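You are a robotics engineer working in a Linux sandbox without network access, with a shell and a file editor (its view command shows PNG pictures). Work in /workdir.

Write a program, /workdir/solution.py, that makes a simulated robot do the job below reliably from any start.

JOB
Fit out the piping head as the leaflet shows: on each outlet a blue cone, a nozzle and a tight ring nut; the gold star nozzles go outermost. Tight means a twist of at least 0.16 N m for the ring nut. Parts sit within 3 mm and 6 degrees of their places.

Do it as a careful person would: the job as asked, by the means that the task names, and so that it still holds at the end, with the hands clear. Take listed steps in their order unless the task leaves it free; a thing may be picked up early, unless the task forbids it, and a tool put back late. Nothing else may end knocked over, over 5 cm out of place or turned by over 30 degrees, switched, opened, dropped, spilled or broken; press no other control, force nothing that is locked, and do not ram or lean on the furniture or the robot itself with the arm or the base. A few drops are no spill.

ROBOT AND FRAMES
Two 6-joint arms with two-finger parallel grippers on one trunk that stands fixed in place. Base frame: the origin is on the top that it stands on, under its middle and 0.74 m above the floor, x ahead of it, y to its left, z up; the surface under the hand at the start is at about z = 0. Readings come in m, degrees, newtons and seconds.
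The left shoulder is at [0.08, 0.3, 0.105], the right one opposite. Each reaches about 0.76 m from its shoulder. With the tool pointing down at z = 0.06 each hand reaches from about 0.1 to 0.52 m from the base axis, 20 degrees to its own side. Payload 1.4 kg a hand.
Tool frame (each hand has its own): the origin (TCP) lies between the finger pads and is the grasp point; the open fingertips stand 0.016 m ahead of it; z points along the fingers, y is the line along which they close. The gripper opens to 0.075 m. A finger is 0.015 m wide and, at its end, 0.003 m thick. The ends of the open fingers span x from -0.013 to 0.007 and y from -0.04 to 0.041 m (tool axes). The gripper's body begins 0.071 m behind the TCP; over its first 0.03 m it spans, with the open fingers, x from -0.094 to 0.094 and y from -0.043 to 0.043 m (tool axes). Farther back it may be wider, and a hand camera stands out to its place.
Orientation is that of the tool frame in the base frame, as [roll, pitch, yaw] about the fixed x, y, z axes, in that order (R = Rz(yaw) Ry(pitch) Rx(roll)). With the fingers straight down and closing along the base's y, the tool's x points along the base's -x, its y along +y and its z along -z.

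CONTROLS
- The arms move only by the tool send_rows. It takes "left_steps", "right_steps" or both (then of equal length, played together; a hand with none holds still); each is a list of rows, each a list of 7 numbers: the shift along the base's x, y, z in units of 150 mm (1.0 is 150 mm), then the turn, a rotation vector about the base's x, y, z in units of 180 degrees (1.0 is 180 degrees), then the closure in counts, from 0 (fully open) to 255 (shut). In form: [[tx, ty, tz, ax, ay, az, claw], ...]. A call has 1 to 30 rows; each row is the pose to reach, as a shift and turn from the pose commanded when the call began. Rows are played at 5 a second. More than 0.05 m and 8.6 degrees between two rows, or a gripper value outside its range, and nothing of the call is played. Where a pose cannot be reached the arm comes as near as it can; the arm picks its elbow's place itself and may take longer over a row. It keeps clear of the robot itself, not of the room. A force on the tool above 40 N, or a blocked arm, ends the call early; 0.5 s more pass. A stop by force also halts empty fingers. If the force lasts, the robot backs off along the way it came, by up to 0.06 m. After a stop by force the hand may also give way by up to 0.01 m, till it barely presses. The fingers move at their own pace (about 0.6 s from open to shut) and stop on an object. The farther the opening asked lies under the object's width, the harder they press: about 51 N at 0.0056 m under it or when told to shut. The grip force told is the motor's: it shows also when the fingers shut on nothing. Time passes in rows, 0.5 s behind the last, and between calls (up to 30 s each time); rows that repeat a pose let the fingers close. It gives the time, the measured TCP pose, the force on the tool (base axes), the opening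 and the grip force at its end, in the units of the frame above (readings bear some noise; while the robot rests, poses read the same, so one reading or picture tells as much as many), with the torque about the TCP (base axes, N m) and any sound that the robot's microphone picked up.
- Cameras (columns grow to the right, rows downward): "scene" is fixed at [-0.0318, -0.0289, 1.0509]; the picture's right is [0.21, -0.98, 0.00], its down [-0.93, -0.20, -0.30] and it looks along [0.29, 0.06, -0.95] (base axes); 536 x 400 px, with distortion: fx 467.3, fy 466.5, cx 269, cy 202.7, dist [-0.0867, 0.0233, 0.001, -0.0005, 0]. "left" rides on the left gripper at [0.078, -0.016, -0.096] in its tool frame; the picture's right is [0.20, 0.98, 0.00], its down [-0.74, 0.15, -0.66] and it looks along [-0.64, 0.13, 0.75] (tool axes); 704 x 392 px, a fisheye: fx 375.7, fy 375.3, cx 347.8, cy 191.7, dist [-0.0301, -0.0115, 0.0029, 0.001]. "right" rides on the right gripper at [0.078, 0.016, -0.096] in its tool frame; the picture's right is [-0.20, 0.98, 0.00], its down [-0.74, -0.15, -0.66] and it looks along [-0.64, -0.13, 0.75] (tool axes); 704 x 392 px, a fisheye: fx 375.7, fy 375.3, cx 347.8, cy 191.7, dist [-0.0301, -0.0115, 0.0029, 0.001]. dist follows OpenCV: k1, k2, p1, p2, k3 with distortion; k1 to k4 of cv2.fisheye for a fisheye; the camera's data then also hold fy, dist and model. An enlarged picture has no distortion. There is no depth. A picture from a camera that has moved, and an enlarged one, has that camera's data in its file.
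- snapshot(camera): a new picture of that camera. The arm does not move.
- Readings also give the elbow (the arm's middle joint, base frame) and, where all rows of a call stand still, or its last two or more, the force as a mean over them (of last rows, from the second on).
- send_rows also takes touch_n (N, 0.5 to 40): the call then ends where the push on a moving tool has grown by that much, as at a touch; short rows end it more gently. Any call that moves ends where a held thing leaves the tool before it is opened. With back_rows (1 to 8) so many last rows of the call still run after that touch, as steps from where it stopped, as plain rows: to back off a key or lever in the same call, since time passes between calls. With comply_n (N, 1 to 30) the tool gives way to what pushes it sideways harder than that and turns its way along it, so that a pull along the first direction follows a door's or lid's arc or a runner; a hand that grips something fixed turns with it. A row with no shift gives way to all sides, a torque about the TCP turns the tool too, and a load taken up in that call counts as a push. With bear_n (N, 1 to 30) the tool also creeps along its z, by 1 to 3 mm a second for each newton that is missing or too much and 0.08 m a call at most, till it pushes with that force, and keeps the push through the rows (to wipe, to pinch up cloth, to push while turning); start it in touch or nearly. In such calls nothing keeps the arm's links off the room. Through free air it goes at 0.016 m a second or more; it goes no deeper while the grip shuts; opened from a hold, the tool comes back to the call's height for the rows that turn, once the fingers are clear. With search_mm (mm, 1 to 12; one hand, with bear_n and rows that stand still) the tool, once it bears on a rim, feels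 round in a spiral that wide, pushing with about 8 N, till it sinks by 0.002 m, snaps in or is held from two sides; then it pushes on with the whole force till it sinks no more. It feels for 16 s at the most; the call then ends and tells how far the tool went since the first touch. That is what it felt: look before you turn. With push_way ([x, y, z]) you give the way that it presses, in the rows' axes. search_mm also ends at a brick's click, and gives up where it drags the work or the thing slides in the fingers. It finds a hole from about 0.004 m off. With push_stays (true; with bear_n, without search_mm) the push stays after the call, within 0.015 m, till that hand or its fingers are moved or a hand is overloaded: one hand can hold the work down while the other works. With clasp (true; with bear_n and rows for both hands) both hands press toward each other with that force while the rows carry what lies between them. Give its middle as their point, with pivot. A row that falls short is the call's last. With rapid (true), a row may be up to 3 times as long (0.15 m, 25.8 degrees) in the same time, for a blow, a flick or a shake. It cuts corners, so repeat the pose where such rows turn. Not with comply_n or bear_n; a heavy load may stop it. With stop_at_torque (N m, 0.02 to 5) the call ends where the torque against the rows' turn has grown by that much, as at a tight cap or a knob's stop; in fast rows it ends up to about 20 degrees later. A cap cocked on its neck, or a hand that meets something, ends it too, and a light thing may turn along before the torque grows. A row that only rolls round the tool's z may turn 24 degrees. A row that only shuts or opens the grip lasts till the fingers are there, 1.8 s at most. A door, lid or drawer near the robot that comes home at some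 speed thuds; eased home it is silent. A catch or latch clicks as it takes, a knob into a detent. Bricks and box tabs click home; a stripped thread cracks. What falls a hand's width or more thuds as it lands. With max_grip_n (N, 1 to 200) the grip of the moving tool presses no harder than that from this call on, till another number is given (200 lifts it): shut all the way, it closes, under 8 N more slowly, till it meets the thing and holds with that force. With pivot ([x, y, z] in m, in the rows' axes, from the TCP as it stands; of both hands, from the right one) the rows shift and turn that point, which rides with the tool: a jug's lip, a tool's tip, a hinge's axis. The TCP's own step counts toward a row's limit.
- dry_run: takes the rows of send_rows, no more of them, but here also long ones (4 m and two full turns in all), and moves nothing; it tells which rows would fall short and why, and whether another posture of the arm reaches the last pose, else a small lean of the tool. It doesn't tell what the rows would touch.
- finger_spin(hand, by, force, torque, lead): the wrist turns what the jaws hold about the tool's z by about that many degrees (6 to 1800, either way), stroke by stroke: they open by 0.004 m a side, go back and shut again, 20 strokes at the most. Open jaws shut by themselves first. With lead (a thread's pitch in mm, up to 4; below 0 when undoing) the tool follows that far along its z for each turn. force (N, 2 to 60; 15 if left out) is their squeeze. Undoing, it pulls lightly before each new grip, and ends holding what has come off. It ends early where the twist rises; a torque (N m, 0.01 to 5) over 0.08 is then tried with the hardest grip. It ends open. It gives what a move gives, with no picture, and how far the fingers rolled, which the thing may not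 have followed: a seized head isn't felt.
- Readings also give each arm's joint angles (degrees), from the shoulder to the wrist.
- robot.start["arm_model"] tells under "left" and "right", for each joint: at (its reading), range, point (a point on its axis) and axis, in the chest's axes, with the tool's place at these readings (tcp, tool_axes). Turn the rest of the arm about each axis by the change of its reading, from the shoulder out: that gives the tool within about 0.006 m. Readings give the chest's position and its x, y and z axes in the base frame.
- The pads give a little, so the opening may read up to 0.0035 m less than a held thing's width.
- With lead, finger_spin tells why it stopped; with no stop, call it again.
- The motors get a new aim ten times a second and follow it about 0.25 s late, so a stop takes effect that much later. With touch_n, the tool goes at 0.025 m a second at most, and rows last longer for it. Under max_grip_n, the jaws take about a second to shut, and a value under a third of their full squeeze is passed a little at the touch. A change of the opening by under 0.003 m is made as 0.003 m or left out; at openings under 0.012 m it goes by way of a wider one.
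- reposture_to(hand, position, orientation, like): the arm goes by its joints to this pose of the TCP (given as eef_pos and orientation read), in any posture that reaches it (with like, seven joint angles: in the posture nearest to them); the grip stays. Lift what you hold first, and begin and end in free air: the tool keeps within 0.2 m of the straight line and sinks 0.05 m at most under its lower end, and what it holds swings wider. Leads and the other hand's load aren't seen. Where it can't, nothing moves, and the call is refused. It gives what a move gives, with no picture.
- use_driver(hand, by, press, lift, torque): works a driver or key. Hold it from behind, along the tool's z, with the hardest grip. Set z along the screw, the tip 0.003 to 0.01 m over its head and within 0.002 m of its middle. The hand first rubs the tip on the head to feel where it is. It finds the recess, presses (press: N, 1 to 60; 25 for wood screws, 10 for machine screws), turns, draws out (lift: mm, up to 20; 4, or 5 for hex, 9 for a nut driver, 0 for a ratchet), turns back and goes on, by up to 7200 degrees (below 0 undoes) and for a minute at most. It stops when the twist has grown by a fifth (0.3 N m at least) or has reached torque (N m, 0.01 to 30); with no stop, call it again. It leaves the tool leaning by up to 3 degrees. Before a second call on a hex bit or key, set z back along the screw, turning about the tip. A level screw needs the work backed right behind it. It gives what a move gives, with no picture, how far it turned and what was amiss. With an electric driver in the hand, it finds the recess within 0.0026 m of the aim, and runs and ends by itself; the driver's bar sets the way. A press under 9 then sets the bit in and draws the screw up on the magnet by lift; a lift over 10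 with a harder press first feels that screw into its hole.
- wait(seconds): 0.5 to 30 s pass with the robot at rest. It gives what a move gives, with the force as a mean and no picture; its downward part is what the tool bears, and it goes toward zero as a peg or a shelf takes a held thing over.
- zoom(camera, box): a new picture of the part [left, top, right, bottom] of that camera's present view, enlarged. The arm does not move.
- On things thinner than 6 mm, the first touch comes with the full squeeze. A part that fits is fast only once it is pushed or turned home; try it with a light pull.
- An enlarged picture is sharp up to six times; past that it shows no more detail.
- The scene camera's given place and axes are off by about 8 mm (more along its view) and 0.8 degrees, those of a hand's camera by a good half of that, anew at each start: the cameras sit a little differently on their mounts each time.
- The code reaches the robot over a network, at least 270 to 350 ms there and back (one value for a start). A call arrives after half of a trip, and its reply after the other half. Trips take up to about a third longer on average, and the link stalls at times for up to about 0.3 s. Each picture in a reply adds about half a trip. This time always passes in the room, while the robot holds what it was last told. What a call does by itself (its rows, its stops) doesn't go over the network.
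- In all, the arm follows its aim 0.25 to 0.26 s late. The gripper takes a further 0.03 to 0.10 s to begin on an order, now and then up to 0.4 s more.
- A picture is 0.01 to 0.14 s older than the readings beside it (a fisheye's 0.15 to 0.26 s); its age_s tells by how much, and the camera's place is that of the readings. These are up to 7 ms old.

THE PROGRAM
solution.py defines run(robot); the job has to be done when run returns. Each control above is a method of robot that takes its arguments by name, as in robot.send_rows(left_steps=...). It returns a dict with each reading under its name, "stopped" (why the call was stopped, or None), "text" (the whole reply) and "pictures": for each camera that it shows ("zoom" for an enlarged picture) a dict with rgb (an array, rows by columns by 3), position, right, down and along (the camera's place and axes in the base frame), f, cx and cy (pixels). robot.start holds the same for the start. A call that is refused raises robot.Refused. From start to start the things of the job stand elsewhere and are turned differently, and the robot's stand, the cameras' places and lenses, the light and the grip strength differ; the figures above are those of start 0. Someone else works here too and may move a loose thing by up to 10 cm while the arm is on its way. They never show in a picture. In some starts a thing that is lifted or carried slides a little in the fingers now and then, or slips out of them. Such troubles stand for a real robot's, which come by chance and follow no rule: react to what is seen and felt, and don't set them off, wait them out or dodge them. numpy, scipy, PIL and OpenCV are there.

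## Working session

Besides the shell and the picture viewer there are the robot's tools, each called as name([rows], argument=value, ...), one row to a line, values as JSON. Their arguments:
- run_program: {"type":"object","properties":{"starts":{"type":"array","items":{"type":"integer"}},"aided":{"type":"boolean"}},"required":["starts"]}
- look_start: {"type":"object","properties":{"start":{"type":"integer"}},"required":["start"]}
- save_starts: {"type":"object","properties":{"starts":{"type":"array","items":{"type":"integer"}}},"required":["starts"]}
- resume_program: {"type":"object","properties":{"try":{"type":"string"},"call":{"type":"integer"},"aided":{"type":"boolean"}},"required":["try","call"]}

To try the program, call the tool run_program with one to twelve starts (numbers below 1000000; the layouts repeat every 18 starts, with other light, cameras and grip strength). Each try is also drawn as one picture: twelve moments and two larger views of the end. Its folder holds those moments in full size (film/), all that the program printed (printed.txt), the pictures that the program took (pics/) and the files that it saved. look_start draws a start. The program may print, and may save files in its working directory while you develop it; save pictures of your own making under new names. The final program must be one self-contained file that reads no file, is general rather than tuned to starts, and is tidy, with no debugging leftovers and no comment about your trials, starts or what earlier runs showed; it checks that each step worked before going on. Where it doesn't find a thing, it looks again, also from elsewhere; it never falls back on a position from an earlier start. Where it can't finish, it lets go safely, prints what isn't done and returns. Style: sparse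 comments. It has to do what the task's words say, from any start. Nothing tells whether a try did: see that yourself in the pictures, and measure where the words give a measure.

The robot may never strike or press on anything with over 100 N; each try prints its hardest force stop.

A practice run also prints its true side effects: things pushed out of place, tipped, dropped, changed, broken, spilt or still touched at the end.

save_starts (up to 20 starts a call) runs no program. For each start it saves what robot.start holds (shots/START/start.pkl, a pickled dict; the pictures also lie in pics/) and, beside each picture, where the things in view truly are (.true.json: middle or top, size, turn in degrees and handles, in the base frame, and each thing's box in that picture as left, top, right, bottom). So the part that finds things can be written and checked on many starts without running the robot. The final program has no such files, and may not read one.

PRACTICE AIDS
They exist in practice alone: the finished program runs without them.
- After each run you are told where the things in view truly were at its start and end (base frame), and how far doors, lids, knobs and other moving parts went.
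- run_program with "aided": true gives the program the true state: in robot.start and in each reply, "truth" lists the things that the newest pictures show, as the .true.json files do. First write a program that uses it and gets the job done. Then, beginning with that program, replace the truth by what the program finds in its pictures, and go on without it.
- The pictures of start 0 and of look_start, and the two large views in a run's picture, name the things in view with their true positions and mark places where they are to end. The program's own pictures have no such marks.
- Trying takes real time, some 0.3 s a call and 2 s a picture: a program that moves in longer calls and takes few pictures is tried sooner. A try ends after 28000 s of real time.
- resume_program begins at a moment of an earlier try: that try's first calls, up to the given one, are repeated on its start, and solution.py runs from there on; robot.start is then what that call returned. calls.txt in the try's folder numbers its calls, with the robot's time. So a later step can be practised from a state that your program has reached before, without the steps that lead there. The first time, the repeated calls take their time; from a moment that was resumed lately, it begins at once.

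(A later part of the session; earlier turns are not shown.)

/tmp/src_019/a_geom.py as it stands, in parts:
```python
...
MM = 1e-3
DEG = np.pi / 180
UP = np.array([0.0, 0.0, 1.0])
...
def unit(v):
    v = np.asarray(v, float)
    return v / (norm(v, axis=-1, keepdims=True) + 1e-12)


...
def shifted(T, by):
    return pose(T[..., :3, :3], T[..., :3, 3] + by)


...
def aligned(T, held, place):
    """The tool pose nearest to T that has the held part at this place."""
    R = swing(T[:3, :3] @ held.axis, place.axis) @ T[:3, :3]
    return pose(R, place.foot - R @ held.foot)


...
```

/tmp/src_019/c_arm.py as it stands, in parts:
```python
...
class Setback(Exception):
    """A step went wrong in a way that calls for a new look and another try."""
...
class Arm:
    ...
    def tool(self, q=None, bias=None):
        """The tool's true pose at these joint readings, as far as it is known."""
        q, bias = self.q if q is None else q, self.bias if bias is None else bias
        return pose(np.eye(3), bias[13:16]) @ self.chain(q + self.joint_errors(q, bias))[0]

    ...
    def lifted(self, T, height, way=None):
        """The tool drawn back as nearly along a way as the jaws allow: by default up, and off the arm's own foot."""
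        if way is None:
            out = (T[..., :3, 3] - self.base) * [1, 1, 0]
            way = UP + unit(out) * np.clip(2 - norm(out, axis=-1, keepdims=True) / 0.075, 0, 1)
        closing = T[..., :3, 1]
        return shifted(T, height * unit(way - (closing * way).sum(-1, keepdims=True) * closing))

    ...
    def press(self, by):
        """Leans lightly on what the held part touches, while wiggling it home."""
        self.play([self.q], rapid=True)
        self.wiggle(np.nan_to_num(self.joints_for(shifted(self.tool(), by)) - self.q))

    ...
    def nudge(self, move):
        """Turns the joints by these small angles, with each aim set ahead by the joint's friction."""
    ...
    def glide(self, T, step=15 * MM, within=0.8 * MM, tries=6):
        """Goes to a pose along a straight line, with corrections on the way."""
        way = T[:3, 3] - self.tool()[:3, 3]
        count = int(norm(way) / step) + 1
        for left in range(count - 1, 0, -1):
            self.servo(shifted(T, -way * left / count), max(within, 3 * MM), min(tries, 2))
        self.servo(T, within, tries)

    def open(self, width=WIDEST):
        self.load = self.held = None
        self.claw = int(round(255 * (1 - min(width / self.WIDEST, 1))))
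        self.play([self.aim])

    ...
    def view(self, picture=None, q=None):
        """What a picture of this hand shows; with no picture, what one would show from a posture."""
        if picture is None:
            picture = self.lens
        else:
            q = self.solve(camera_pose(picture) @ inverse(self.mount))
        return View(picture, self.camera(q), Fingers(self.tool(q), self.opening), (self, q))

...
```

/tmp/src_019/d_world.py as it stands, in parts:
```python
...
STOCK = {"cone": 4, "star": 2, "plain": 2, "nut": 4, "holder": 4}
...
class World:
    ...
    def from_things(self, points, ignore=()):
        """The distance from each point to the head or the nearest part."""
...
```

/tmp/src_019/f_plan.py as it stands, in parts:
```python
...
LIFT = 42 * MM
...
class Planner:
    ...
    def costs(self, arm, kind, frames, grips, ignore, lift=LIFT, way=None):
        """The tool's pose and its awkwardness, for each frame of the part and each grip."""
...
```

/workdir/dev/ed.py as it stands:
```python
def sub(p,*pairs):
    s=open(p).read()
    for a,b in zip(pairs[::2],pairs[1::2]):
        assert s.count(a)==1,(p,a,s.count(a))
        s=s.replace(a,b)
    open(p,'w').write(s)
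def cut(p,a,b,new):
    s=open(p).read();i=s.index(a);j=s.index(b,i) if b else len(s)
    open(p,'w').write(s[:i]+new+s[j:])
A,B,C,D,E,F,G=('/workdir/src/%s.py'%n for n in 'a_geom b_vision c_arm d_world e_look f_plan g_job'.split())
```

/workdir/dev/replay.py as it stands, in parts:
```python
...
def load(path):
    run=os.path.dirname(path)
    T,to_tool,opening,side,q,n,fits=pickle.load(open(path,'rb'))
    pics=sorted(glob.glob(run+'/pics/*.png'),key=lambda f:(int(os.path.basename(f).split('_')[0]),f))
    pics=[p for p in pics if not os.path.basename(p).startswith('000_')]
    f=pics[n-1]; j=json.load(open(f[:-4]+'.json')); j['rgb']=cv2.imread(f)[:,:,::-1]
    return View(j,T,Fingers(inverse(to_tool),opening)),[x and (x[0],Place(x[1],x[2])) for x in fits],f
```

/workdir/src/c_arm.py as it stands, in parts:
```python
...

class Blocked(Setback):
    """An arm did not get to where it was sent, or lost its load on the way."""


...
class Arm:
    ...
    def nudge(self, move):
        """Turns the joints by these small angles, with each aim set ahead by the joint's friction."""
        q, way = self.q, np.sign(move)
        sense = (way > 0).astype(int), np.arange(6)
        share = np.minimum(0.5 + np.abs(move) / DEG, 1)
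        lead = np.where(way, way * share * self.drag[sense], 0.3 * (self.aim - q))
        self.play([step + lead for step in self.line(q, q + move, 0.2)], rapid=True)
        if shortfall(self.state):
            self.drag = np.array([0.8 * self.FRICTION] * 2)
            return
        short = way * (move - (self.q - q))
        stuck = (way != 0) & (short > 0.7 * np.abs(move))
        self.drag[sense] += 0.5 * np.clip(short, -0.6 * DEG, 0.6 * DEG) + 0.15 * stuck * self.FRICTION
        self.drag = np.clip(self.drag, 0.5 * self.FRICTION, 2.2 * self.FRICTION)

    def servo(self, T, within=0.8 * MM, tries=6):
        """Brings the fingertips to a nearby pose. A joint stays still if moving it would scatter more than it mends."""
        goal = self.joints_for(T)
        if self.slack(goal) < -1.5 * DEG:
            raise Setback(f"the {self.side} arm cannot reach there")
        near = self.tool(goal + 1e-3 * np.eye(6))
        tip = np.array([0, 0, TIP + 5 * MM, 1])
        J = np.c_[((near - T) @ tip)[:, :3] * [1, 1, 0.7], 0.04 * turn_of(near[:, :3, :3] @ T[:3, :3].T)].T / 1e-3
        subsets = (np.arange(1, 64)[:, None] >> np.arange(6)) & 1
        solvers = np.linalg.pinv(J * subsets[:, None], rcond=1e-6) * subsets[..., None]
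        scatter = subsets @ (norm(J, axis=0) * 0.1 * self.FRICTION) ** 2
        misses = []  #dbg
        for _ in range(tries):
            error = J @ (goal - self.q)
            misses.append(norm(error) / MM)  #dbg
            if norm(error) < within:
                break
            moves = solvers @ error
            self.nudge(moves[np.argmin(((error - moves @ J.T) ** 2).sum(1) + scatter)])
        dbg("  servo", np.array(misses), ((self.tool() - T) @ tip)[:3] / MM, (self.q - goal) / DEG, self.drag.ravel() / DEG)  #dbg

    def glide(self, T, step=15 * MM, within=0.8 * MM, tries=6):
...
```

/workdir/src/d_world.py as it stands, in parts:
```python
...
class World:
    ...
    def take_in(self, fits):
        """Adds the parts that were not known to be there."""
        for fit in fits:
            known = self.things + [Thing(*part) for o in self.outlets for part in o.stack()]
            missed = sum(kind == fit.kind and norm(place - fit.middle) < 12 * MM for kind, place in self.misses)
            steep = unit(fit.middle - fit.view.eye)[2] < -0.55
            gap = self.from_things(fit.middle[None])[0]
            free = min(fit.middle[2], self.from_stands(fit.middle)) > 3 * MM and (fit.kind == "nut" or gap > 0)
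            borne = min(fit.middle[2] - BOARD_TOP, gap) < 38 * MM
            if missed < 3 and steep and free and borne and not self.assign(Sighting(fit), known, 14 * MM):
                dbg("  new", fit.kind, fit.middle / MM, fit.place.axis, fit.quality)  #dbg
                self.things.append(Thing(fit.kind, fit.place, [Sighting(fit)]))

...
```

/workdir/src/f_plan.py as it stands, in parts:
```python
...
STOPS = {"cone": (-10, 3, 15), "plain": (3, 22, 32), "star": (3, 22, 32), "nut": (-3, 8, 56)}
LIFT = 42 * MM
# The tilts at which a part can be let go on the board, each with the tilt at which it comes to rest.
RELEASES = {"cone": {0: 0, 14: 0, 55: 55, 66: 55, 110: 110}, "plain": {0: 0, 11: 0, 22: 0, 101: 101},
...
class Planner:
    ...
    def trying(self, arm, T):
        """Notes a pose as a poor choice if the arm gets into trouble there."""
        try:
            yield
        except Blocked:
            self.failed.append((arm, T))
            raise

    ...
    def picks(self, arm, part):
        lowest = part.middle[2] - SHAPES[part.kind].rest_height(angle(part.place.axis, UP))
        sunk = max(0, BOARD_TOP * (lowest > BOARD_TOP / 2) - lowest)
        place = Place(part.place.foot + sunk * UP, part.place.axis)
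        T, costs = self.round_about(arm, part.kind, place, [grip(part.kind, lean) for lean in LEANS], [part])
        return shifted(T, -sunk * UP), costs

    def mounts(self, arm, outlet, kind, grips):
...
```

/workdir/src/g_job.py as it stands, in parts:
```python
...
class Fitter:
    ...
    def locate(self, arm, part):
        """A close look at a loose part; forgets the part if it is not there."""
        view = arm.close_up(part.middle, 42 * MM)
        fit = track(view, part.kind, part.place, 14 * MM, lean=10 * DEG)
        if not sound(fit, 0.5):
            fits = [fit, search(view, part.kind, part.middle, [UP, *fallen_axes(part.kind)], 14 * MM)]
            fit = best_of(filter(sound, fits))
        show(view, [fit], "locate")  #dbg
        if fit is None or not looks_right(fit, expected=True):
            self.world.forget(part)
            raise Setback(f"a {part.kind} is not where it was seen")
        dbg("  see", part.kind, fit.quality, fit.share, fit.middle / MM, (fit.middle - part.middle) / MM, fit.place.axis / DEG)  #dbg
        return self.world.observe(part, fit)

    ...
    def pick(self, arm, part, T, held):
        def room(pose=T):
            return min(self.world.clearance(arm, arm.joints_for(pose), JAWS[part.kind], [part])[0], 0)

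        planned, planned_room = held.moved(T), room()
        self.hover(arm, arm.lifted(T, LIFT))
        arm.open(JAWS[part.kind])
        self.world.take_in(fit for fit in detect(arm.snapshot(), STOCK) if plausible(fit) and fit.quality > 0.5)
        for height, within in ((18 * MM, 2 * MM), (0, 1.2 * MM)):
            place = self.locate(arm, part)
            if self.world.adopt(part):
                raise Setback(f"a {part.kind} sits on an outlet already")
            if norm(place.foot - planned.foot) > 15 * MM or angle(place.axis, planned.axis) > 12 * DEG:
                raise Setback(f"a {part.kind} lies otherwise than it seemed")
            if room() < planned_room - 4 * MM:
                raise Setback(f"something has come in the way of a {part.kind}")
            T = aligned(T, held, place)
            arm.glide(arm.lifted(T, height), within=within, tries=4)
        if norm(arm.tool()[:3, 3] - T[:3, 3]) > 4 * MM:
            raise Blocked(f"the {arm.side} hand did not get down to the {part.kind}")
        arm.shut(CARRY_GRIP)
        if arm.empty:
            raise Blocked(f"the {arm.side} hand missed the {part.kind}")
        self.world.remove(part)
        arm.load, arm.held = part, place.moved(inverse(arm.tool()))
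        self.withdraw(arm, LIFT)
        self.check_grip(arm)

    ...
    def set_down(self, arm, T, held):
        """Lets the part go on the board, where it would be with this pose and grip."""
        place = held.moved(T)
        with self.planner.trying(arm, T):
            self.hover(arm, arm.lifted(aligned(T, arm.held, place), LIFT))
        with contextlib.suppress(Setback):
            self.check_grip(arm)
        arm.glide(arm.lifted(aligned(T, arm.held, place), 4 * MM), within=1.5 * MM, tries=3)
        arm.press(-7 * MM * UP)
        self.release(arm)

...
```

```bash
cd /workdir; sed -n '374,393p;565,610p' runs/019_start44/log.txt | cut -c1-230
```

```text
[471 763s]   servo [8.6 3. ] [-1.6 -1.4 -2.8] [-0.2  0.4  0.1  0.3 -0.4 -0. ] [0.4 1.4 1.2 1.4 1.4 1.  0.6 1.6 1.  1.5 1.7 1.6]
[472 764s]   servo [6.9 0.5] [-0.2  0.3  0.1] [-0.2  0.3 -0.4  0.4 -0.4 -0.1] [0.4 1.4 1.2 1.4 1.4 1.1 0.6 1.6 1.  1.5 1.7 1.6]
[473 765s]   servo [8.6 0.9] [-0.8 -0.2  0.4] [-0.1  0.1 -0.3  0.4 -0.4 -0.1] [0.4 1.4 1.2 1.5 1.4 1.4 0.6 1.6 1.  1.5 1.7 1.6]
[474 766s]   servo [8.8 0.5] [0.3 0.2 0.4] [-0.2 -0.1  0.  -0.1 -0.5 -0.3] [0.4 1.4 1.2 1.5 1.4 1.4 0.6 1.6 1.1 1.5 1.7 1.6]
[475 766s]   grip 0.47 0.92 change [-0.4 -0.   0.1] 0.1 w 42.2
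[481 773s]   servo [0.8 1.  1.7 2.3 1.9 1.1] [ 1.4  0.3 -0.2] [-0.4  0.1 -0.  -0.2 -0.4 -0.1] [0.3 1.4 1.2 1.6 1.4 1.4 0.5 1.6 1.1 1.4 1.7 1.6]
[482 774s]   servo [3.5] [-1.5 -2.3  1. ] [-0.1  0.6 -1.   1.6 -0.1 -0.4] [0.3 1.4 1.2 1.6 1.4 1.4 0.5 1.7 1.1 1.4 1.7 1.6]
[483 775s]   servo [4.7] [-0.9 -1.2  5.3] [-0.   0.4 -1.7  2.2 -0.1 -0.3] [0.3 1.4 1.2 2.1 1.4 1.4 0.4 1.7 1.6 1.4 1.7 1.7]
[485 780s]   pressed [-0.5 -1.6  0. ] 6.38
[486 781s]   servo [9.2] [ -0.2  -1.8 -11. ] [-0.2  1.1  1.2 -1.1 -0.  -0.3] [0.3 1.4 1.5 2.1 1.4 1.3 0.4 1.7 1.6 1.7 1.7 1.7]
[487 782s]   !! stopped in row 2 (right hand): the held thing left the tool; the commanded pose is now the measured one ['stopped in row 2 (right hand): the held thing left the tool; the commanded pose is now the measured one']
[487 782s] SETBACK the right arm stopped: stopped in row 2 (right hand): the held thing left the tool; the commanded pose is now the measured one
[490 786s]   servo [9.6] [-0.6 -0.8 -5.9] [-0.   0.2  1.1 -1.  -0.  -0.1] [0.3 1.4 1.8 2.1 1.4 1.3 0.4 1.7 1.6 2.  1.7 1.7]
[491 788s]   !! stopped in row 3 (right hand): the held thing left the tool; the commanded pose is now the measured one ['stopped in row 3 (right hand): the held thing left the tool; the commanded pose is now the measured one']
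[491 788s] SETBACK the right arm stopped: stopped in row 3 (right hand): the held thing left the tool; the commanded pose is now the measured one
[494 792s]   servo [9.6] [ 0.2 -0.1  1.2] [-0.  -0.1 -0.1  0.1 -0.1 -0.1] [0.3 1.4 1.6 2.1 1.4 1.3 0.4 1.7 1.6 1.8 1.7 1.7]
[495 793s]   servo [8.7] [0.1 0.1 2. ] [ 0.  -0.5  0.1 -0.2  0.  -0.2] [0.3 1.4 1.4 2.1 1.4 1.3 0.4 1.7 1.6 1.6 1.7 1.7]
[496 795s]   servo [8.1] [ 0.1  0.1 -2.7] [ 0.   0.5  0.   0.   0.  -0.1] [0.3 1.4 1.4 2.1 1.4 1.3 0.4 1.5 1.6 1.6 1.7 1.7]
[497 796s]   servo [11.4] [-0.8 -0.5 -0.7] [ 0.1 -0.2  0.4 -0.1 -0.  -0.1] [0.3 1.4 1.4 2.1 1.4 1.3 0.4 1.5 1.6 1.5 1.7 1.7]
[497 796s] STEP nut [326.8 208.7  21.3] 0.0 to 1
[815 1351s] STEP nut [  97.4 -247.4   16.3] 83.13 to 2
[815 1351s] SETBACK no way to grasp a nut was found
[817 1366s]   route 1 0.05 [19.4 50. ]
[818 1371s]   route 1 0.36 [50. 50.]
[821 1377s]   new nut [266.4 -45.1  64.1] [ 0. -0.  1.] 0.48
[821 1377s]   new plain [293.8 -37.5  68.3] [-0.1 -0.1  1. ] 0.43
[821 1377s] STEP nut [266.4 -45.1  64.1] 1.04 to 2
[821 1377s] plan right lean 18.0 pick 0.38 mount 4.11 detour inf [51.   6.1 94.9 64.9  6.1 18.3]
[821 1377s]   route 3 0.11 [50.  19.4]
[822 1377s]   route 3 0.1 [50.  21.4]
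[826 1394s]   new holder [359.6   0.8  22.9] [-0. -0.  1.] 0.52
[827 1394s]   see nut 0.49 1.0 [265.  -44.9  67.4] [-1.4  0.1  3.3] [ 0.7 -0.8 57.3]
[827 1394s]   seated [ 0.8  0.8 -0. ] 5.33 0.64
[827 1394s] SETBACK a nut sits on an outlet already
[830 1401s]   route 1 0.13 [17.9 23.4]
[831 1401s]   route 1 0.08 [17.9 24. ]
[834 1406s]   nut 0.65 0.7 [264.8 -45.3  58.3] [0.6 0.7 2.9] [ 1.1 -0.8 57.3]
[834 1406s]   servo [1.7] [0.3 0.3 2.4] [ 0.   0.2 -0.8  0.7  0.  -0.3] [0.5 1.6 0.6 2.1 1.4 0.7 0.9 1.3 1.9 0.7 1.7 1.8]
[835 1408s]   servo [10.2  1.9] [-0.6  1.1 -2. ] [ 0.2  0.2  0.2 -0.3  0.1  0.5] [0.5 1.6 0.6 1.8 1.4 0.7 0.9 1.3 1.7 0.7 1.7 1.6]
[836 1409s]   servo [8.9 0.7] [-0.2  0.1 -0.9] [ 0.   0.1  0.1 -0.   0.   0.3] [0.4 1.6 0.6 1.8 1.4 0.9 0.9 1.3 1.6 0.7 1.7 1.6]
[837 1410s]   servo [9.6 1.5] [-0.7 -0.8 -1.3] [-0.  -0.1  0.4 -0.2  0.   0.4] [0.4 1.6 0.6 1.8 1.4 1.1 0.9 1.3 1.4 0.7 1.7 1.6]
[838 1411s]   servo [9.3 1.7] [-1.5 -0.5 -0.5] [ 0.2 -0.6  0.9 -0.7 -0.  -0.2] [0.4 1.6 0.6 1.8 1.4 1.  0.8 1.3 1.3 0.7 1.7 1.6]
[842 1414s]   nut 0.61 0.73 [264.3 -44.2  58.9] [-0.5  1.1  0.6] [ 0.9 -0.6 57.3]
[845 1418s]   servo [3.  3.1 1.3] [1.4 0.  0.8] [-0.3  0.  -0.2 -0.  -0.3 -0.1] [0.4 1.6 1.  1.8 1.4 1.1 0.9 1.3 1.3 0.7 1.7 1.7]
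[848 1425s]   stroke 102.0 100.17 False [-0.08, 0.12, 0.1]
[852 1430s]   nut 0.63 0.72 [263.9 -43.9  58.1] [-0.4  0.3 -0.8] [ 0.5 -0.5 57.3]
[855 1434s]   servo [4.  3.7 1.8] [ 0.9 -0.4  0.9] [-0.3  0.2 -0.4  0.4 -0.4 -0.4] [0.4 1.6 1.  1.7 1.4 1.  0.8 1.6 1.6 0.8 1.8 1.5]
[858 1442s]   stroke 135.0 233.03 False [-0.09, 0.09, 0.14]
[862 1447s]   nut 0.6 0.72 [262.8 -45.2  57.3] [-1.1 -1.2 -0.8] [ 0.5 -0.1 57.3]
[865 1451s]   servo [2.  3.4 2. ] [ 0.2 -0.4  0. ] [-0.2  0.5 -0.6  0.7 -0.2 -0.4] [0.4 1.7 1.  1.6 1.4 0.9 0.8 1.4 1.6 0.8 1.8 1.7]
[868 1460s]   stroke 157.5 389.44 False [-0.2, 0.19, 0.1]
[872 1466s]   nut 0.59 0.67 [259.  -47.1  56.4] [-3.8 -2.  -0.9] [ 0.1  0.  57.3]
[874 1469s]   servo [4.5 1.4 1.1] [ 0.5 -0.7 -0.6] [-0.4  0.4 -0.3  0.3 -0.4  0.1] [0.4 1.8 1.  1.8 1.4 0.9 0.8 1.4 1.8 0.8 1.8 1.8]
[877 1474s]   stroke 13.5 400.82 False [-0.05, -0.01, 0.12]
[881 1477s]   nut 0.63 0.73 [259.1 -47.5  56.4] [ 0.1 -0.4  0. ] [ 0.   0.2 57.3]
[884 1480s]   servo [3.4 3.6 2.5] [-0.1 -0.7  0.3] [-0.2  0.6 -0.8  0.9 -0.3 -0.1] [0.3 2.5 1.  2.3 1.4 0.7 0.8 1.4 1.7 0.8 1.8 1.6]
[887 1485s]   stroke 16.5 415.33 False [-0.16, 0.03, 0.11]
[891 1488s]   nut 0.6 0.73 [259.3 -47.   56.4] [ 0.2  0.5 -0. ] [-0.1 -0.  57.3]
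[894 1492s]   servo [1.3 2.1 2.5] [-0.2 -0.2 -3. ] [-0.1  0.7 -0.1  0.  -0.2  0.1] [0.2 2.2 1.  2.2 1.4 0.5 0.8 1.1 2.1 0.8 1.8 1.5]
[897 1496s]   stroke 15.0 428.04 False [0.29, -0.16, 0.1]
[901 1499s]   nut 0.61 0.73 [259.3 -46.9  56.2] [ 0.   0.1 -0.2] [-0.2  0.1 57.3]
[904 1503s]   servo [2.1 1.5 1.5] [ 0.1 -1.3 -0.2] [-0.5  0.9 -1.   1.3 -0.5 -0.7] [0.2 2.2 1.  2.2 1.4 0.5 0.8 1.1 2.1 0.7 1.8 1.5]
[907 1507s]   stroke 15.0 440.5 False [0.06, -0.12, 0.13]
[911 1510s]   nut 0.62 0.73 [258.7 -47.3  56.2] [-0.6 -0.4 -0. ] [ 0.1  0.2 57.3]
[913 1513s]   servo [3.  3.5 0.7] [-0.2 -0.1 -0.3] [-0.2  0.7 -0.8  0.8 -0.4  0.1] [0.2 2.2 1.  2.2 1.4 0.5 1.  1.1 2.2 0.7 1.8 1.8]
[916 1517s]   stroke 16.5 455.1 False [-0.05, 0.05, 0.11]
```

```bash
cd /workdir && sed -n '578,750p' runs/019_start44/log.txt | grep stroke | cut -c1-100 | awk 'NR%4==1'; ls runs/019_start44 | grep -E '^d_0(48|49|12[0-9]|82)' | grep jpg
```

```text
[848 1425s]   stroke 102.0 100.17 False [-0.08, 0.12, 0.1]
[887 1485s]   stroke 16.5 415.33 False [-0.16, 0.03, 0.11]
[926 1528s]   stroke 15.0 467.99 False [-0.01, -0.06, 0.12]
[966 1573s]   stroke 18.0 522.87 False [-0.09, -0.06, 0.1]
[1006 1617s]   stroke 15.0 574.13 False [-0.11, 0.01, 0.12]
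[1046 1661s]   stroke 15.0 628.58 False [0.13, -0.12, 0.1]
[1084 1704s]   stroke 16.5 684.44 False [0.11, -0.11, 0.1]
[1124 1749s]   stroke 18.0 737.9 False [0.07, -0.11, 0.1]
[1162 1791s]   stroke 16.5 795.64 False [-0.05, -0.01, 0.08]
[1200 1832s]   stroke 16.5 851.7 False [0.39, -0.27, 0.11]
[1239 1873s]   stroke 19.5 909.61 False [-0.01, 0.02, 0.09]
[1279 1916s]   stroke 15.0 961.06 False [-0.05, -0.03, 0.12]
[1318 1958s]   stroke 16.5 1017.77 False [-0.24, -0.05, 0.34]
d_0120_locate.jpg
d_0127_locate.jpg
d_0821_seek.jpg
d_0827_locate.jpg
```

```bash
cd /workdir; cat > /tmp/drag.py <<'E'
import pickle,glob,numpy as np
np.set_printoptions(precision=2,suppress=True,linewidth=200)
F=np.array([0.5,1.3,1.25,1.35,1.15,0.95])
allr=[[[] for _ in range(6)] for _ in range(2)]
med=[]
for p in sorted(glob.glob('runs/01[679]_start*/rec.pkl')):
    rec=pickle.load(open(p,'rb'))
    for side in('left','right'):
        r=[x for x in rec if x[1]==side]
        aim=np.degrees([x[2] for x in r]);q=np.degrees([x[3] for x in r])
        dq=np.diff(q,axis=0);da=np.diff(aim,axis=0);res=(aim-q)[1:]
        m=np.zeros((2,6))
        for j in range(6):
            for s,sg in enumerate((-1,1)):
                k=(sg*dq[:,j]>0.4)&(np.abs(dq).max(1)<8)
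                v=sg*res[k,j]; allr[s][j]+=list(v); m[s,j]=np.median(v) if len(v)>4 else np.nan
        med.append(m.ravel()/np.r_[F,F])
for s in range(2):
    for j in range(6): print(s,j,len(allr[s][j]),np.percentile(allr[s][j],[1,5,25,50,75,90,95,99])/F[j])
print(np.nanpercentile(med,[0,5,50,95,100],axis=0))
E
python3 /tmp/drag.py
```

```text
0 0 897 [-9.81 -5.94 -0.02  0.62  1.1   1.55  1.84  3.35]
0 1 2703 [-0.5  -0.04  0.65  0.92  1.2   1.49  1.68  2.16]
0 2 3043 [-0.96 -0.22  0.48  0.76  0.97  1.14  1.26  1.63]
0 3 5341 [-0.57  0.    0.81  1.09  1.31  1.53  1.7   2.14]
0 4 1128 [-1.92 -0.81 -0.    0.46  1.02  1.25  1.38  1.62]
0 5 2451 [-3.19 -1.79 -0.23  0.42  0.89  1.16  1.37  2.16]
1 0 1140 [-1.59 -0.42  0.48  0.94  1.38  1.8   2.2   5.43]
1 1 2680 [-0.68 -0.36  0.09  0.62  0.98  1.21  1.35  1.56]
1 2 4851 [-0.34 -0.04  0.65  0.89  1.1   1.35  1.6   2.08]
1 3 4185 [-0.87 -0.32  0.4   0.9   1.14  1.32  1.45  1.71]
1 4 949 [-0.6  -0.33  0.03  0.63  1.12  1.36  1.48  1.73]
1 5 4232 [-1.06 -0.21  0.54  0.97  1.39  2.48  3.26  4.3 ]
[[-3.91  0.54  0.5   0.9  -0.67 -0.31  0.07  0.18  0.6   0.48 -0.08  0.53]
 [ 0.12  0.68  0.57  0.91  0.1   0.01  0.64  0.51  0.75  0.61 -0.02  0.65]
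 [ 0.66  0.96  0.76  1.07  0.63  0.35  1.    0.65  0.9   0.91  0.52  0.91]
 [ 0.99  1.28  0.93  1.22  1.05  0.9   1.43  0.82  1.02  1.11  1.22  1.2 ]
 [ 1.21  1.51  1.    1.3   1.19  1.1   1.48  0.84  1.06  1.16  1.36  1.33]]
```

```bash
cd /workdir && n=$(grep -n "force" runs/019_start58/log.txt | head -1 | cut -d: -f1); sed -n "$((n-26)),$((n+2))p" runs/019_start58/log.txt | cut -c1-200
```

```text
[250 416s] plan left lean -108.0 pick 7.88 mount inf detour 8.08 [ 49.9  -5.8 126.9  84.5  13.7  63.2]
[250 416s]   route 3 0.2 [28.4 11.5]
[251 416s] dry (14, 0.007, 0.0) d fall short: row 15 (row 15: the arm would meet the robot's body; short by 0.007 m and 0.0 degrees; another posture of the arm reaches the last pose)
[251 416s] plan left lean -120.0 pick 3.13 mount inf detour 13.09 [ 28.8 -12.5 130.2  79.3  -0.   34.1]
[251 416s]   route 3 0.13 [28.4 12.3]
[252 416s] dry (13, 0.006, 0.0) , 17, 18, 19, 20, 21 (row 14: the arm would meet the robot's body; short by 0.006 m and 0.0 degrees; another posture of the arm reaches the last pose)
[252 416s] plan left lean -132.0 pick 5.08 mount inf detour 13.45 [ 22.6   0.4 126.1  80.9  -3.9  28. ]
[252 416s]   route 3 0.13 [28.4 17.2]
[253 416s] dry (13, 0.004, 0.0) w 14, 15, 16, 17, 19 (row 14: the arm would meet the robot's body; short by 0.004 m and 0.0 degrees; another posture of the arm reaches the last pose)
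[253 416s] plan left lean -114.0 pick 9.68 mount inf detour 9.26 [ 44.4  -2.7 125.7  84.5  10.8  58.9]
[253 416s]   route 3 0.18 [28.4 13.2]
[254 416s]   route 3 0.13 [28.4 17.7]
[259 444s]   see cone 0.74 1.0 [112.7 354.7  16.1] [ 1.7 -1.3  1.4] [-54.2   1.2 -18.6]
[260 447s]   servo [9.5 1.6] [ 0.8 -1.3 -0.5] [-0.3  0.   0.1 -0.1  0.3  0.1] [0.7 0.9 1.1 1.6 1.2 1.5 0.4 0.8 1.2 1.7 1.2 1.1]
[261 449s]   servo [9.5 0.5] [-0.1 -0.4 -0.4] [0.1 0.3 0.  0.  0.1 0.3] [0.7 1.  1.1 1.6 1.2 1.5 0.4 0.8 1.2 1.7 1.2 1.1]
[262 449s]   see cone 0.61 1.0 [112.3 355.6  15.3] [-0.2  0.2 -0.9] [-54.3   1.2 -18.3]
[263 451s]   servo [7.3 1.8] [-0.5 -1.5 -0.9] [ 0.5  0.2  0.3 -0.1  0.4  0.5] [0.7 1.  1.1 1.5 1.2 1.5 0.4 0.8 1.  1.7 1.2 1.1]
[267 455s]   servo [6.1 2.3 2.3 2.2] [1.7 0.3 2.1] [ 0.5  0.1 -0.6  0.6  0.6  0.4] [0.6 1.  1.1 3.  2.  1.5 0.4 0.8 2.7 1.7 1.2 1.2]
[269 459s]   servo [11.1] [0.4 0.1 0.5] [-0.2 -0.2 -0.1  0.  -0.  -0.2] [0.6 1.  1.1 3.  2.  1.5 0.4 0.8 2.7 1.6 1.2 1.2]
[270 460s]   servo [10.6] [-0.5 -0.8 -0.1] [-0.2 -0.4  0.3 -0.1 -0.1 -0.3] [0.6 1.  1.2 3.  2.  1.5 0.4 1.  2.7 1.7 1.2 1.2]
[271 461s]   servo [11.8] [1.  1.1 0.4] [-0.1 -0.1 -0.2 -0.1 -0.1 -0.1] [0.7 1.  1.1 3.  2.  1.5 0.4 1.  2.7 1.7 1.2 1.2]
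[272 461s]   grip 0.66 0.89 change [ 0.5  3.4 -2.1] 2.37 w 29.0
[272 461s]   route 3 0.09 [19.3 39.7]
[276 476s]   grip 0.71 0.89 change [ 0.   0.  -0.1] 0.03 w 29.0
[278 480s]   servo [8.8 7.3] [-0.3  2.3  0.4] [-0.1  0.1 -0.6  0.2 -0.2 -0.2] [0.7 1.  0.8 2.7 2.  1.4 0.5 0.9 2.4 1.6 1.3 1.3]
[280 482s]   servo [9.3 6.4] [ 0.5  2.4 -0.7] [-0.3 -0.4 -0.2 -0.4 -0.3 -1.4] [0.6 1.  0.7 2.4 2.  1.1 0.5 1.  2.1 1.8 1.3 1.3]
[281 483s]   !! stopped in row 2 (left hand): the force on the tool passed its limit at 40 N (the readings are from after the stop); the commanded pose is now the measured one ['stops so far: 1, the h
[281 483s] SETBACK the left arm stopped: stopped in row 2 (left hand): the force on the tool passed its limit at 40 N (the readings are from after the stop); the commanded pose is now the measured one
[282 485s]   !! None ['stops so far: 1, the hardest at 40 N']
```

```bash
cd /workdir && python3 - <<'E'
exec(open('dev/ed.py').read())
sub(C,"""        self.drag[sense] += 0.5 * np.clip(short, -0.6 * DEG, 0.6 * DEG) + 0.15 * stuck * self.FRICTION
        self.drag = np.clip(self.drag, 0.5 * self.FRICTION, 2.2 * self.FRICTION)
""","""        self.drag[sense] += 0.5 * np.clip(short, -DEG, 0.6 * DEG) + 0.15 * stuck * self.FRICTION
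        self.drag = np.clip(self.drag, 0.5 * self.FRICTION, 2 * self.FRICTION)
""",
"""        misses = []  #dbg
        for _ in range(tries):
            error""","""        credible = np.minimum(self.drag + 0.2 * self.FRICTION, 1.5 * self.FRICTION)
        misses = []  #dbg
        for _ in range(tries):
            error""",
"""            self.nudge(moves[np.argmin(((error - moves @ J.T) ** 2).sum(1) + scatter)])
""","""            self.nudge(moves[np.argmin(((error - moves @ J.T) ** 2).sum(1) + scatter)])
        self.drag = np.minimum(self.drag, credible)
""",
'''class Blocked(Setback):''','''class Unseen(Setback):
    """A part did not show where it was expected."""


class Blocked(Setback):''')
sub(G,"""        arm.glide(arm.lifted(aligned(T, arm.held, place), 4 * MM), within=1.5 * MM, tries=3)
        arm.press(-7 * MM * UP)
""","""        T = aligned(T, arm.held, place)
        arm.glide(arm.lifted(T, 8 * MM), within=2.5 * MM, tries=2)
        arm.press(T[:3, 3] - 3 * MM * UP - arm.tool()[:3, 3])
""",
"""raise Setback(f"a {part.kind} is not where it was seen")""","""raise Unseen(f"a {part.kind} is not where it was seen")""")
sub(F,"""        except Blocked:
            self.failed""","""        except (Blocked, Unseen):
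            self.failed""",
"""        return shifted(T, -sunk * UP), costs
""","""        usable = np.isfinite(costs)
        for height in (LAST_LOOK, LIFT):
            eyes = (arm.lifted(T[usable], height) @ arm.mount)[:, :3, 3]
            sights = part.middle + np.linspace(0.2, 0.8, 9)[:, None, None] * (eyes - part.middle)
            costs[usable] += 2 * np.clip(1 - self.world.from_things(sights, [part]).min(0) / (8 * MM), 0, 1)
        return shifted(T, -sunk * UP), costs
""",
"LIFT = 42 * MM\n","LIFT, LAST_LOOK = 42 * MM, 18 * MM\n")
sub(G,"((18 * MM, 2 * MM), (0, 1.2 * MM))","((LAST_LOOK, 2 * MM), (0, 1.2 * MM))")
sub(D,"""            steep = unit(fit.middle - fit.view.eye)[2] < -0.55
""","""            surplus = sum(thing.kind == fit.kind for thing in known) >= STOCK[fit.kind]
            sure = fit.quality > max(0.38 + 0.05 * missed * (missed > 1), 0.58 * surplus)
            steep = unit(fit.middle - fit.view.eye)[2] < -0.55
""","if missed < 3 and steep","if sure and steep")
E
grep -n -E "STEP nut|SETBACK" runs/019_start89/log.txt | cut -c1-200
```

```text
330:[383 604s] STEP nut [325.7  27.1  21. ] 0.0 to 0
384:[484 779s] STEP nut [338.6 295.   20.9] 0.0 to 1
437:[600 982s] SETBACK the fingers did not get hold of the nut
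457:[636 1029s] STEP nut [ 460.7 -131.5   21.3] 0.0 to 2
549:[792 1236s] SETBACK a nut did not come tight
646:[958 1442s] SETBACK a nut did not come tight
722:[1077 1593s] STEP nut [ 405.  -360.1   21.1] 0.0 to 3
822:[1205 1765s] SETBACK the right arm stopped: stopped in row 1 (right hand): the arm was blocked (arm near the robot's body); the commanded pose is now the measured one
962:[1316 1893s] SETBACK a nut did not come tight
```

```bash
cd /workdir && sed -n '490,549p' runs/019_start89/log.txt | cut -c1-210
```

```text
[683 1099s]   nut 0.53 0.72 [ 170.1 -236.9   53.8] [-0.7  0.4 -1.4] [-13.4  -0.   55.7]
[686 1104s]   servo [2.2 2.7 1.5] [-0.2 -0.4 -0.6] [ 0.5 -0.2  0.2 -0.1  0.2 -1.2] [1.1 1.1 1.1 1.8 0.9 0.5 0.4 0.7 1.2 1.2 1.1 1.9]
[689 1109s]   !! None ["right hand out of reach, approached as far as the arm can: row 7 (row 7: the arm would meet the robot's body; short by 0.001 m and 6.0 degrees)"]
[689 1109s]   stroke 54.0 55.92 False [0.02, -0.01, 0.11]
[693 1112s]   nut 0.54 0.72 [ 170.1 -237.2   53.6] [ 0.1 -0.3 -0.2] [-13.4   0.2  55.7]
[695 1115s]   servo [1.8 1.6 1.1] [-0.3 -0.6 -0.2] [-0.5  0.5 -0.2  0.1 -0.6 -1.5] [1.1 0.9 1.1 1.8 0.9 0.5 0.4 0.7 1.2 1.2 1.1 2.1]
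[698 1120s]   !! None ["right hand out of reach, approached as far as the arm can: row 6 (row 6: the arm would meet the robot's body; short by 0.0 m and 4.0 degrees)"]
[698 1120s]   stroke 51.0 92.28 False [0.17, -0.07, 0.15]
[702 1123s]   nut 0.55 0.73 [ 169.8 -237.2   53.3] [-0.3  0.  -0.3] [-13.3   0.1  55.7]
[704 1126s]   servo [2.5 1.5 0.6] [-0.3  0.4 -0.1] [ 0.2  0.5 -0.2  0.1 -0.1 -0.1] [1.1 0.7 1.1 1.7 0.9 0.5 0.4 0.7 1.2 1.2 1.1 2.1]
[707 1131s]   !! None ["right hand out of reach, approached as far as the arm can: row 6 (row 6: the arm would meet the robot's body; short by 0.0 m and 7.0 degrees)"]
[707 1131s]   stroke 45.0 127.94 False [0.12, -0.06, 0.13]
[711 1135s]   nut 0.54 0.72 [ 170.  -237.4   52.8] [ 0.2 -0.1 -0.5] [-13.2   0.2  55.8]
[713 1137s]   servo [1.9 1.7 1. ] [-0.3 -0.8 -0.3] [ 0.6  0.5 -0.1  0.2  0.6  0.4] [1.1 0.7 1.1 1.7 0.9 0.5 0.2 0.7 1.2 1.2 1.1 2.1]
[716 1142s]   !! None ["right hand out of reach, approached as far as the arm can: row 6 (row 6: the arm would meet the robot's body; short by 0.001 m and 7.0 degrees)"]
[716 1142s]   stroke 45.0 163.66 False [0.39, -0.03, 0.22]
[720 1146s]   nut 0.53 0.72 [ 169.9 -236.3   52.7] [-0.   1.  -0.2] [-13.4   0.1  55.7]
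[723 1149s]   servo [1.6 1.6 1.8] [ 0.5 -0.4  0.5] [ 0.7  0.3 -0.2  0.2  0.8  0.6] [1.  0.7 1.1 1.7 1.  0.5 0.2 0.7 1.2 1.2 1.  1.9]
[726 1154s]   !! None ["right hand out of reach, approached as far as the arm can: row 6 (row 6: the arm would meet the robot's body; short by 0.0 m and 5.0 degrees)"]
[726 1154s]   stroke 52.5 201.87 False [0.23, -0.04, 0.17]
[730 1158s]   nut 0.55 0.72 [ 170.2 -237.1   53. ] [ 0.3 -0.8  0.3] [-13.3   0.1  55.7]
[733 1162s]   servo [2.9 2.  1.3] [-0.6  0.2  0.8] [-0.   0.1 -0.2  0.3 -0.2 -0.1] [1.1 0.7 1.1 1.6 1.  0.5 0.2 0.7 1.2 1.2 1.  1.7]
[736 1167s]   !! None ["right hand out of reach, approached as far as the arm can: row 7 (row 7: the arm would meet the robot's body; short by 0.001 m and 9.0 degrees)"]
[736 1167s]   stroke 48.0 238.9 False [0.31, -0.11, 0.2]
[740 1170s]   nut 0.55 0.73 [ 169.9 -237.1   52.8] [-0.3 -0.  -0.2] [-13.2   0.   55.7]
[743 1174s]   servo [1.7 2.1 2. ] [-0.4 -0.3  0.8] [ 0.1 -0.  -0.2  0.2 -0.2 -1.2] [1.1 0.7 1.1 1.7 1.  0.5 0.2 0.7 1.2 1.2 1.  2.1]
[746 1179s]   !! None ["right hand out of reach, approached as far as the arm can: row 6 (row 6: the arm would meet the robot's body; short by 0.0 m and 5.0 degrees)"]
[746 1179s]   stroke 52.5 275.03 False [0.1, -0.02, 0.08]
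[750 1182s]   nut 0.57 0.72 [ 170.  -237.2   52.1] [ 0.1 -0.1 -0.7] [-13.1   0.2  55.8]
[753 1186s]   servo [2.8 1.8 2. ] [-0.5  0.4  0.3] [-0.2  0.6 -0.3  0.1 -0.7 -1.8] [1.1 0.7 1.1 1.7 1.  0.5 0.2 0.7 1.2 1.2 1.  2.1]
[756 1193s]   !! None ["right hand out of reach, approached as far as the arm can: row 7 (row 7: the arm would meet the robot's body; short by 0.0 m and 6.0 degrees)"]
[756 1193s]   stroke 57.0 314.85 False [0.02, 0.0, 0.08]
[760 1196s]   nut 0.53 0.73 [ 170.3 -237.2   52. ] [ 0.2  0.  -0.1] [-13.2   0.2  55.7]
[763 1200s]   servo [3.7 2.  3.3] [-0.2 -0.3  0.9] [ 1.1  1.  -0.6  0.5  0.8 -0.2] [1.1 0.7 1.1 1.8 1.  0.5 0.2 0.7 1.2 1.2 1.2 2.1]
[766 1205s]   !! None ["right hand out of reach, approached as far as the arm can: row 7 (row 7: the arm would meet the robot's body; short by 0.001 m and 9.0 degrees)"]
[766 1205s]   stroke 52.5 354.64 False [0.23, -0.06, 0.16]
[770 1208s]   nut 0.55 0.72 [ 170.1 -237.    51.7] [-0.2  0.2 -0.3] [-13.1   0.1  55.8]
[771 1210s]   !! None ["right hand out of reach, approached as far as the arm can: row 1 (row 1: the arm would meet the robot's body; short by 0.003 m and 1.0 degrees)"]
[772 1211s]   !! None ["right hand out of reach, approached as far as the arm can: row 1 (row 1: the arm would meet the robot's body; short by 0.006 m and 2.0 degrees)"]
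[773 1212s]   !! None ["right hand out of reach, approached as far as the arm can: row 1 (row 1: the arm would meet the robot's body; short by 0.006 m and 2.0 degrees)"]
[773 1212s]   servo [3.2 2.6 2.5] [-1.6  0.4  0.9] [ 0.4  0.7 -0.5  0.5 -0.5 -2. ] [0.4 1.  1.  1.1 0.9 0.8 0.4 1.  1.  1.1 0.9 0.8]
[775 1215s] dry (0, 0.009, 0.05235987755982989) uld fall short: row 1 (row 1: the arm would meet the robot's body; short by 0.009 m and 3.0 degrees; another posture of the arm reaches the last pose)
[775 1215s]   stroke 0.0 354.64 False [0.0, -0.12, -0.19]
[777 1217s]   nut 0.53 0.73 [ 169.8 -237.1   51.9] [-0.3 -0.2  0.1] [-13.2   0.1  55.8]
[778 1218s]   !! None ["right hand out of reach, approached as far as the arm can: row 1 (row 1: the arm would meet the robot's body; short by 0.007 m and 5.0 degrees)"]
[779 1219s]   !! None ["right hand out of reach, approached as far as the arm can: row 1 (row 1: the arm would meet the robot's body; short by 0.007 m and 5.0 degrees)"]
[780 1220s]   !! None ["right hand out of reach, approached as far as the arm can: row 1 (row 1: the arm would meet the robot's body; short by 0.007 m and 5.0 degrees)"]
[780 1220s]   servo [1.8 1.8 1.9] [-0.6  1.5  1.2] [-0.4  0.9 -0.7  0.3 -0.8 -0.3] [0.4 1.  1.  1.1 0.9 0.8 0.4 1.  1.  1.1 0.9 0.8]
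[782 1223s] dry (0, 0.008, 0.05235987755982989) uld fall short: row 1 (row 1: the arm would meet the robot's body; short by 0.008 m and 3.0 degrees; another posture of the arm reaches the last pose)
[782 1223s]   stroke 0.0 354.64 False [0.04, -0.08, -0.14]
[784 1225s]   nut 0.53 0.73 [ 169.7 -236.5   52.2] [-0.1  0.6  0.3] [-13.3  -0.   55.7]
[784 1225s]   servo [1.2] [ 0.  -0.3  1.4] [-0.7  0.9 -0.7  0.4 -0.5 -0.5] [0.4 1.  1.  1.1 0.9 0.8 0.4 1.  1.  1.1 0.9 0.8]
[786 1228s] dry (0, 0.007, 0.03490658503988659) uld fall short: row 1 (row 1: the arm would meet the robot's body; short by 0.007 m and 2.0 degrees; another posture of the arm reaches the last pose)
[786 1228s]   stroke 0.0 354.64 False [-0.07, -0.04, -0.25]
[788 1230s] dry (0, 0.008, 0.05235987755982989)  m and 3.0 degrees; no clear posture reaches the last pose from here; it does with the tool turned by [-11.0, 10.0, -4.0] degrees about the base axes)
[789 1231s]   servo [10.2] [1.1 2.4 1.9] [ 0.8  0.5 -0.5 -0.2 -0.4 -2.4] [0.4 1.  0.8 1.1 0.9 0.8 0.2 1.  1.  1.2 0.9 1.2]
[790 1232s]   servo [10.] [-0.2 -1.   1.3] [-0.2 -0.4 -0.1  0.1 -0.8 -3.8] [0.8 0.8 0.7 1.1 0.9 0.8 0.2 1.  1.  1.1 0.9 1.6]
[791 1234s]   servo [9.6] [-2.2  1.8 -1.1] [ 1.7  1.1 -0.2  0.2 -0.4 -2.7] [0.8 0.8 0.7 1.1 0.9 0.8 0.2 0.7 1.  1.  1.1 1.9]
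[792 1236s]   servo [11.] [ 0.5 -1.3  0. ] [-0.4  0.2 -0.1 -0.1 -0.6 -3.5] [1.  1.  0.6 1.1 0.9 0.8 0.2 0.7 1.  1.  1.1 2.1]
[792 1236s] SETBACK a nut did not come tight
```

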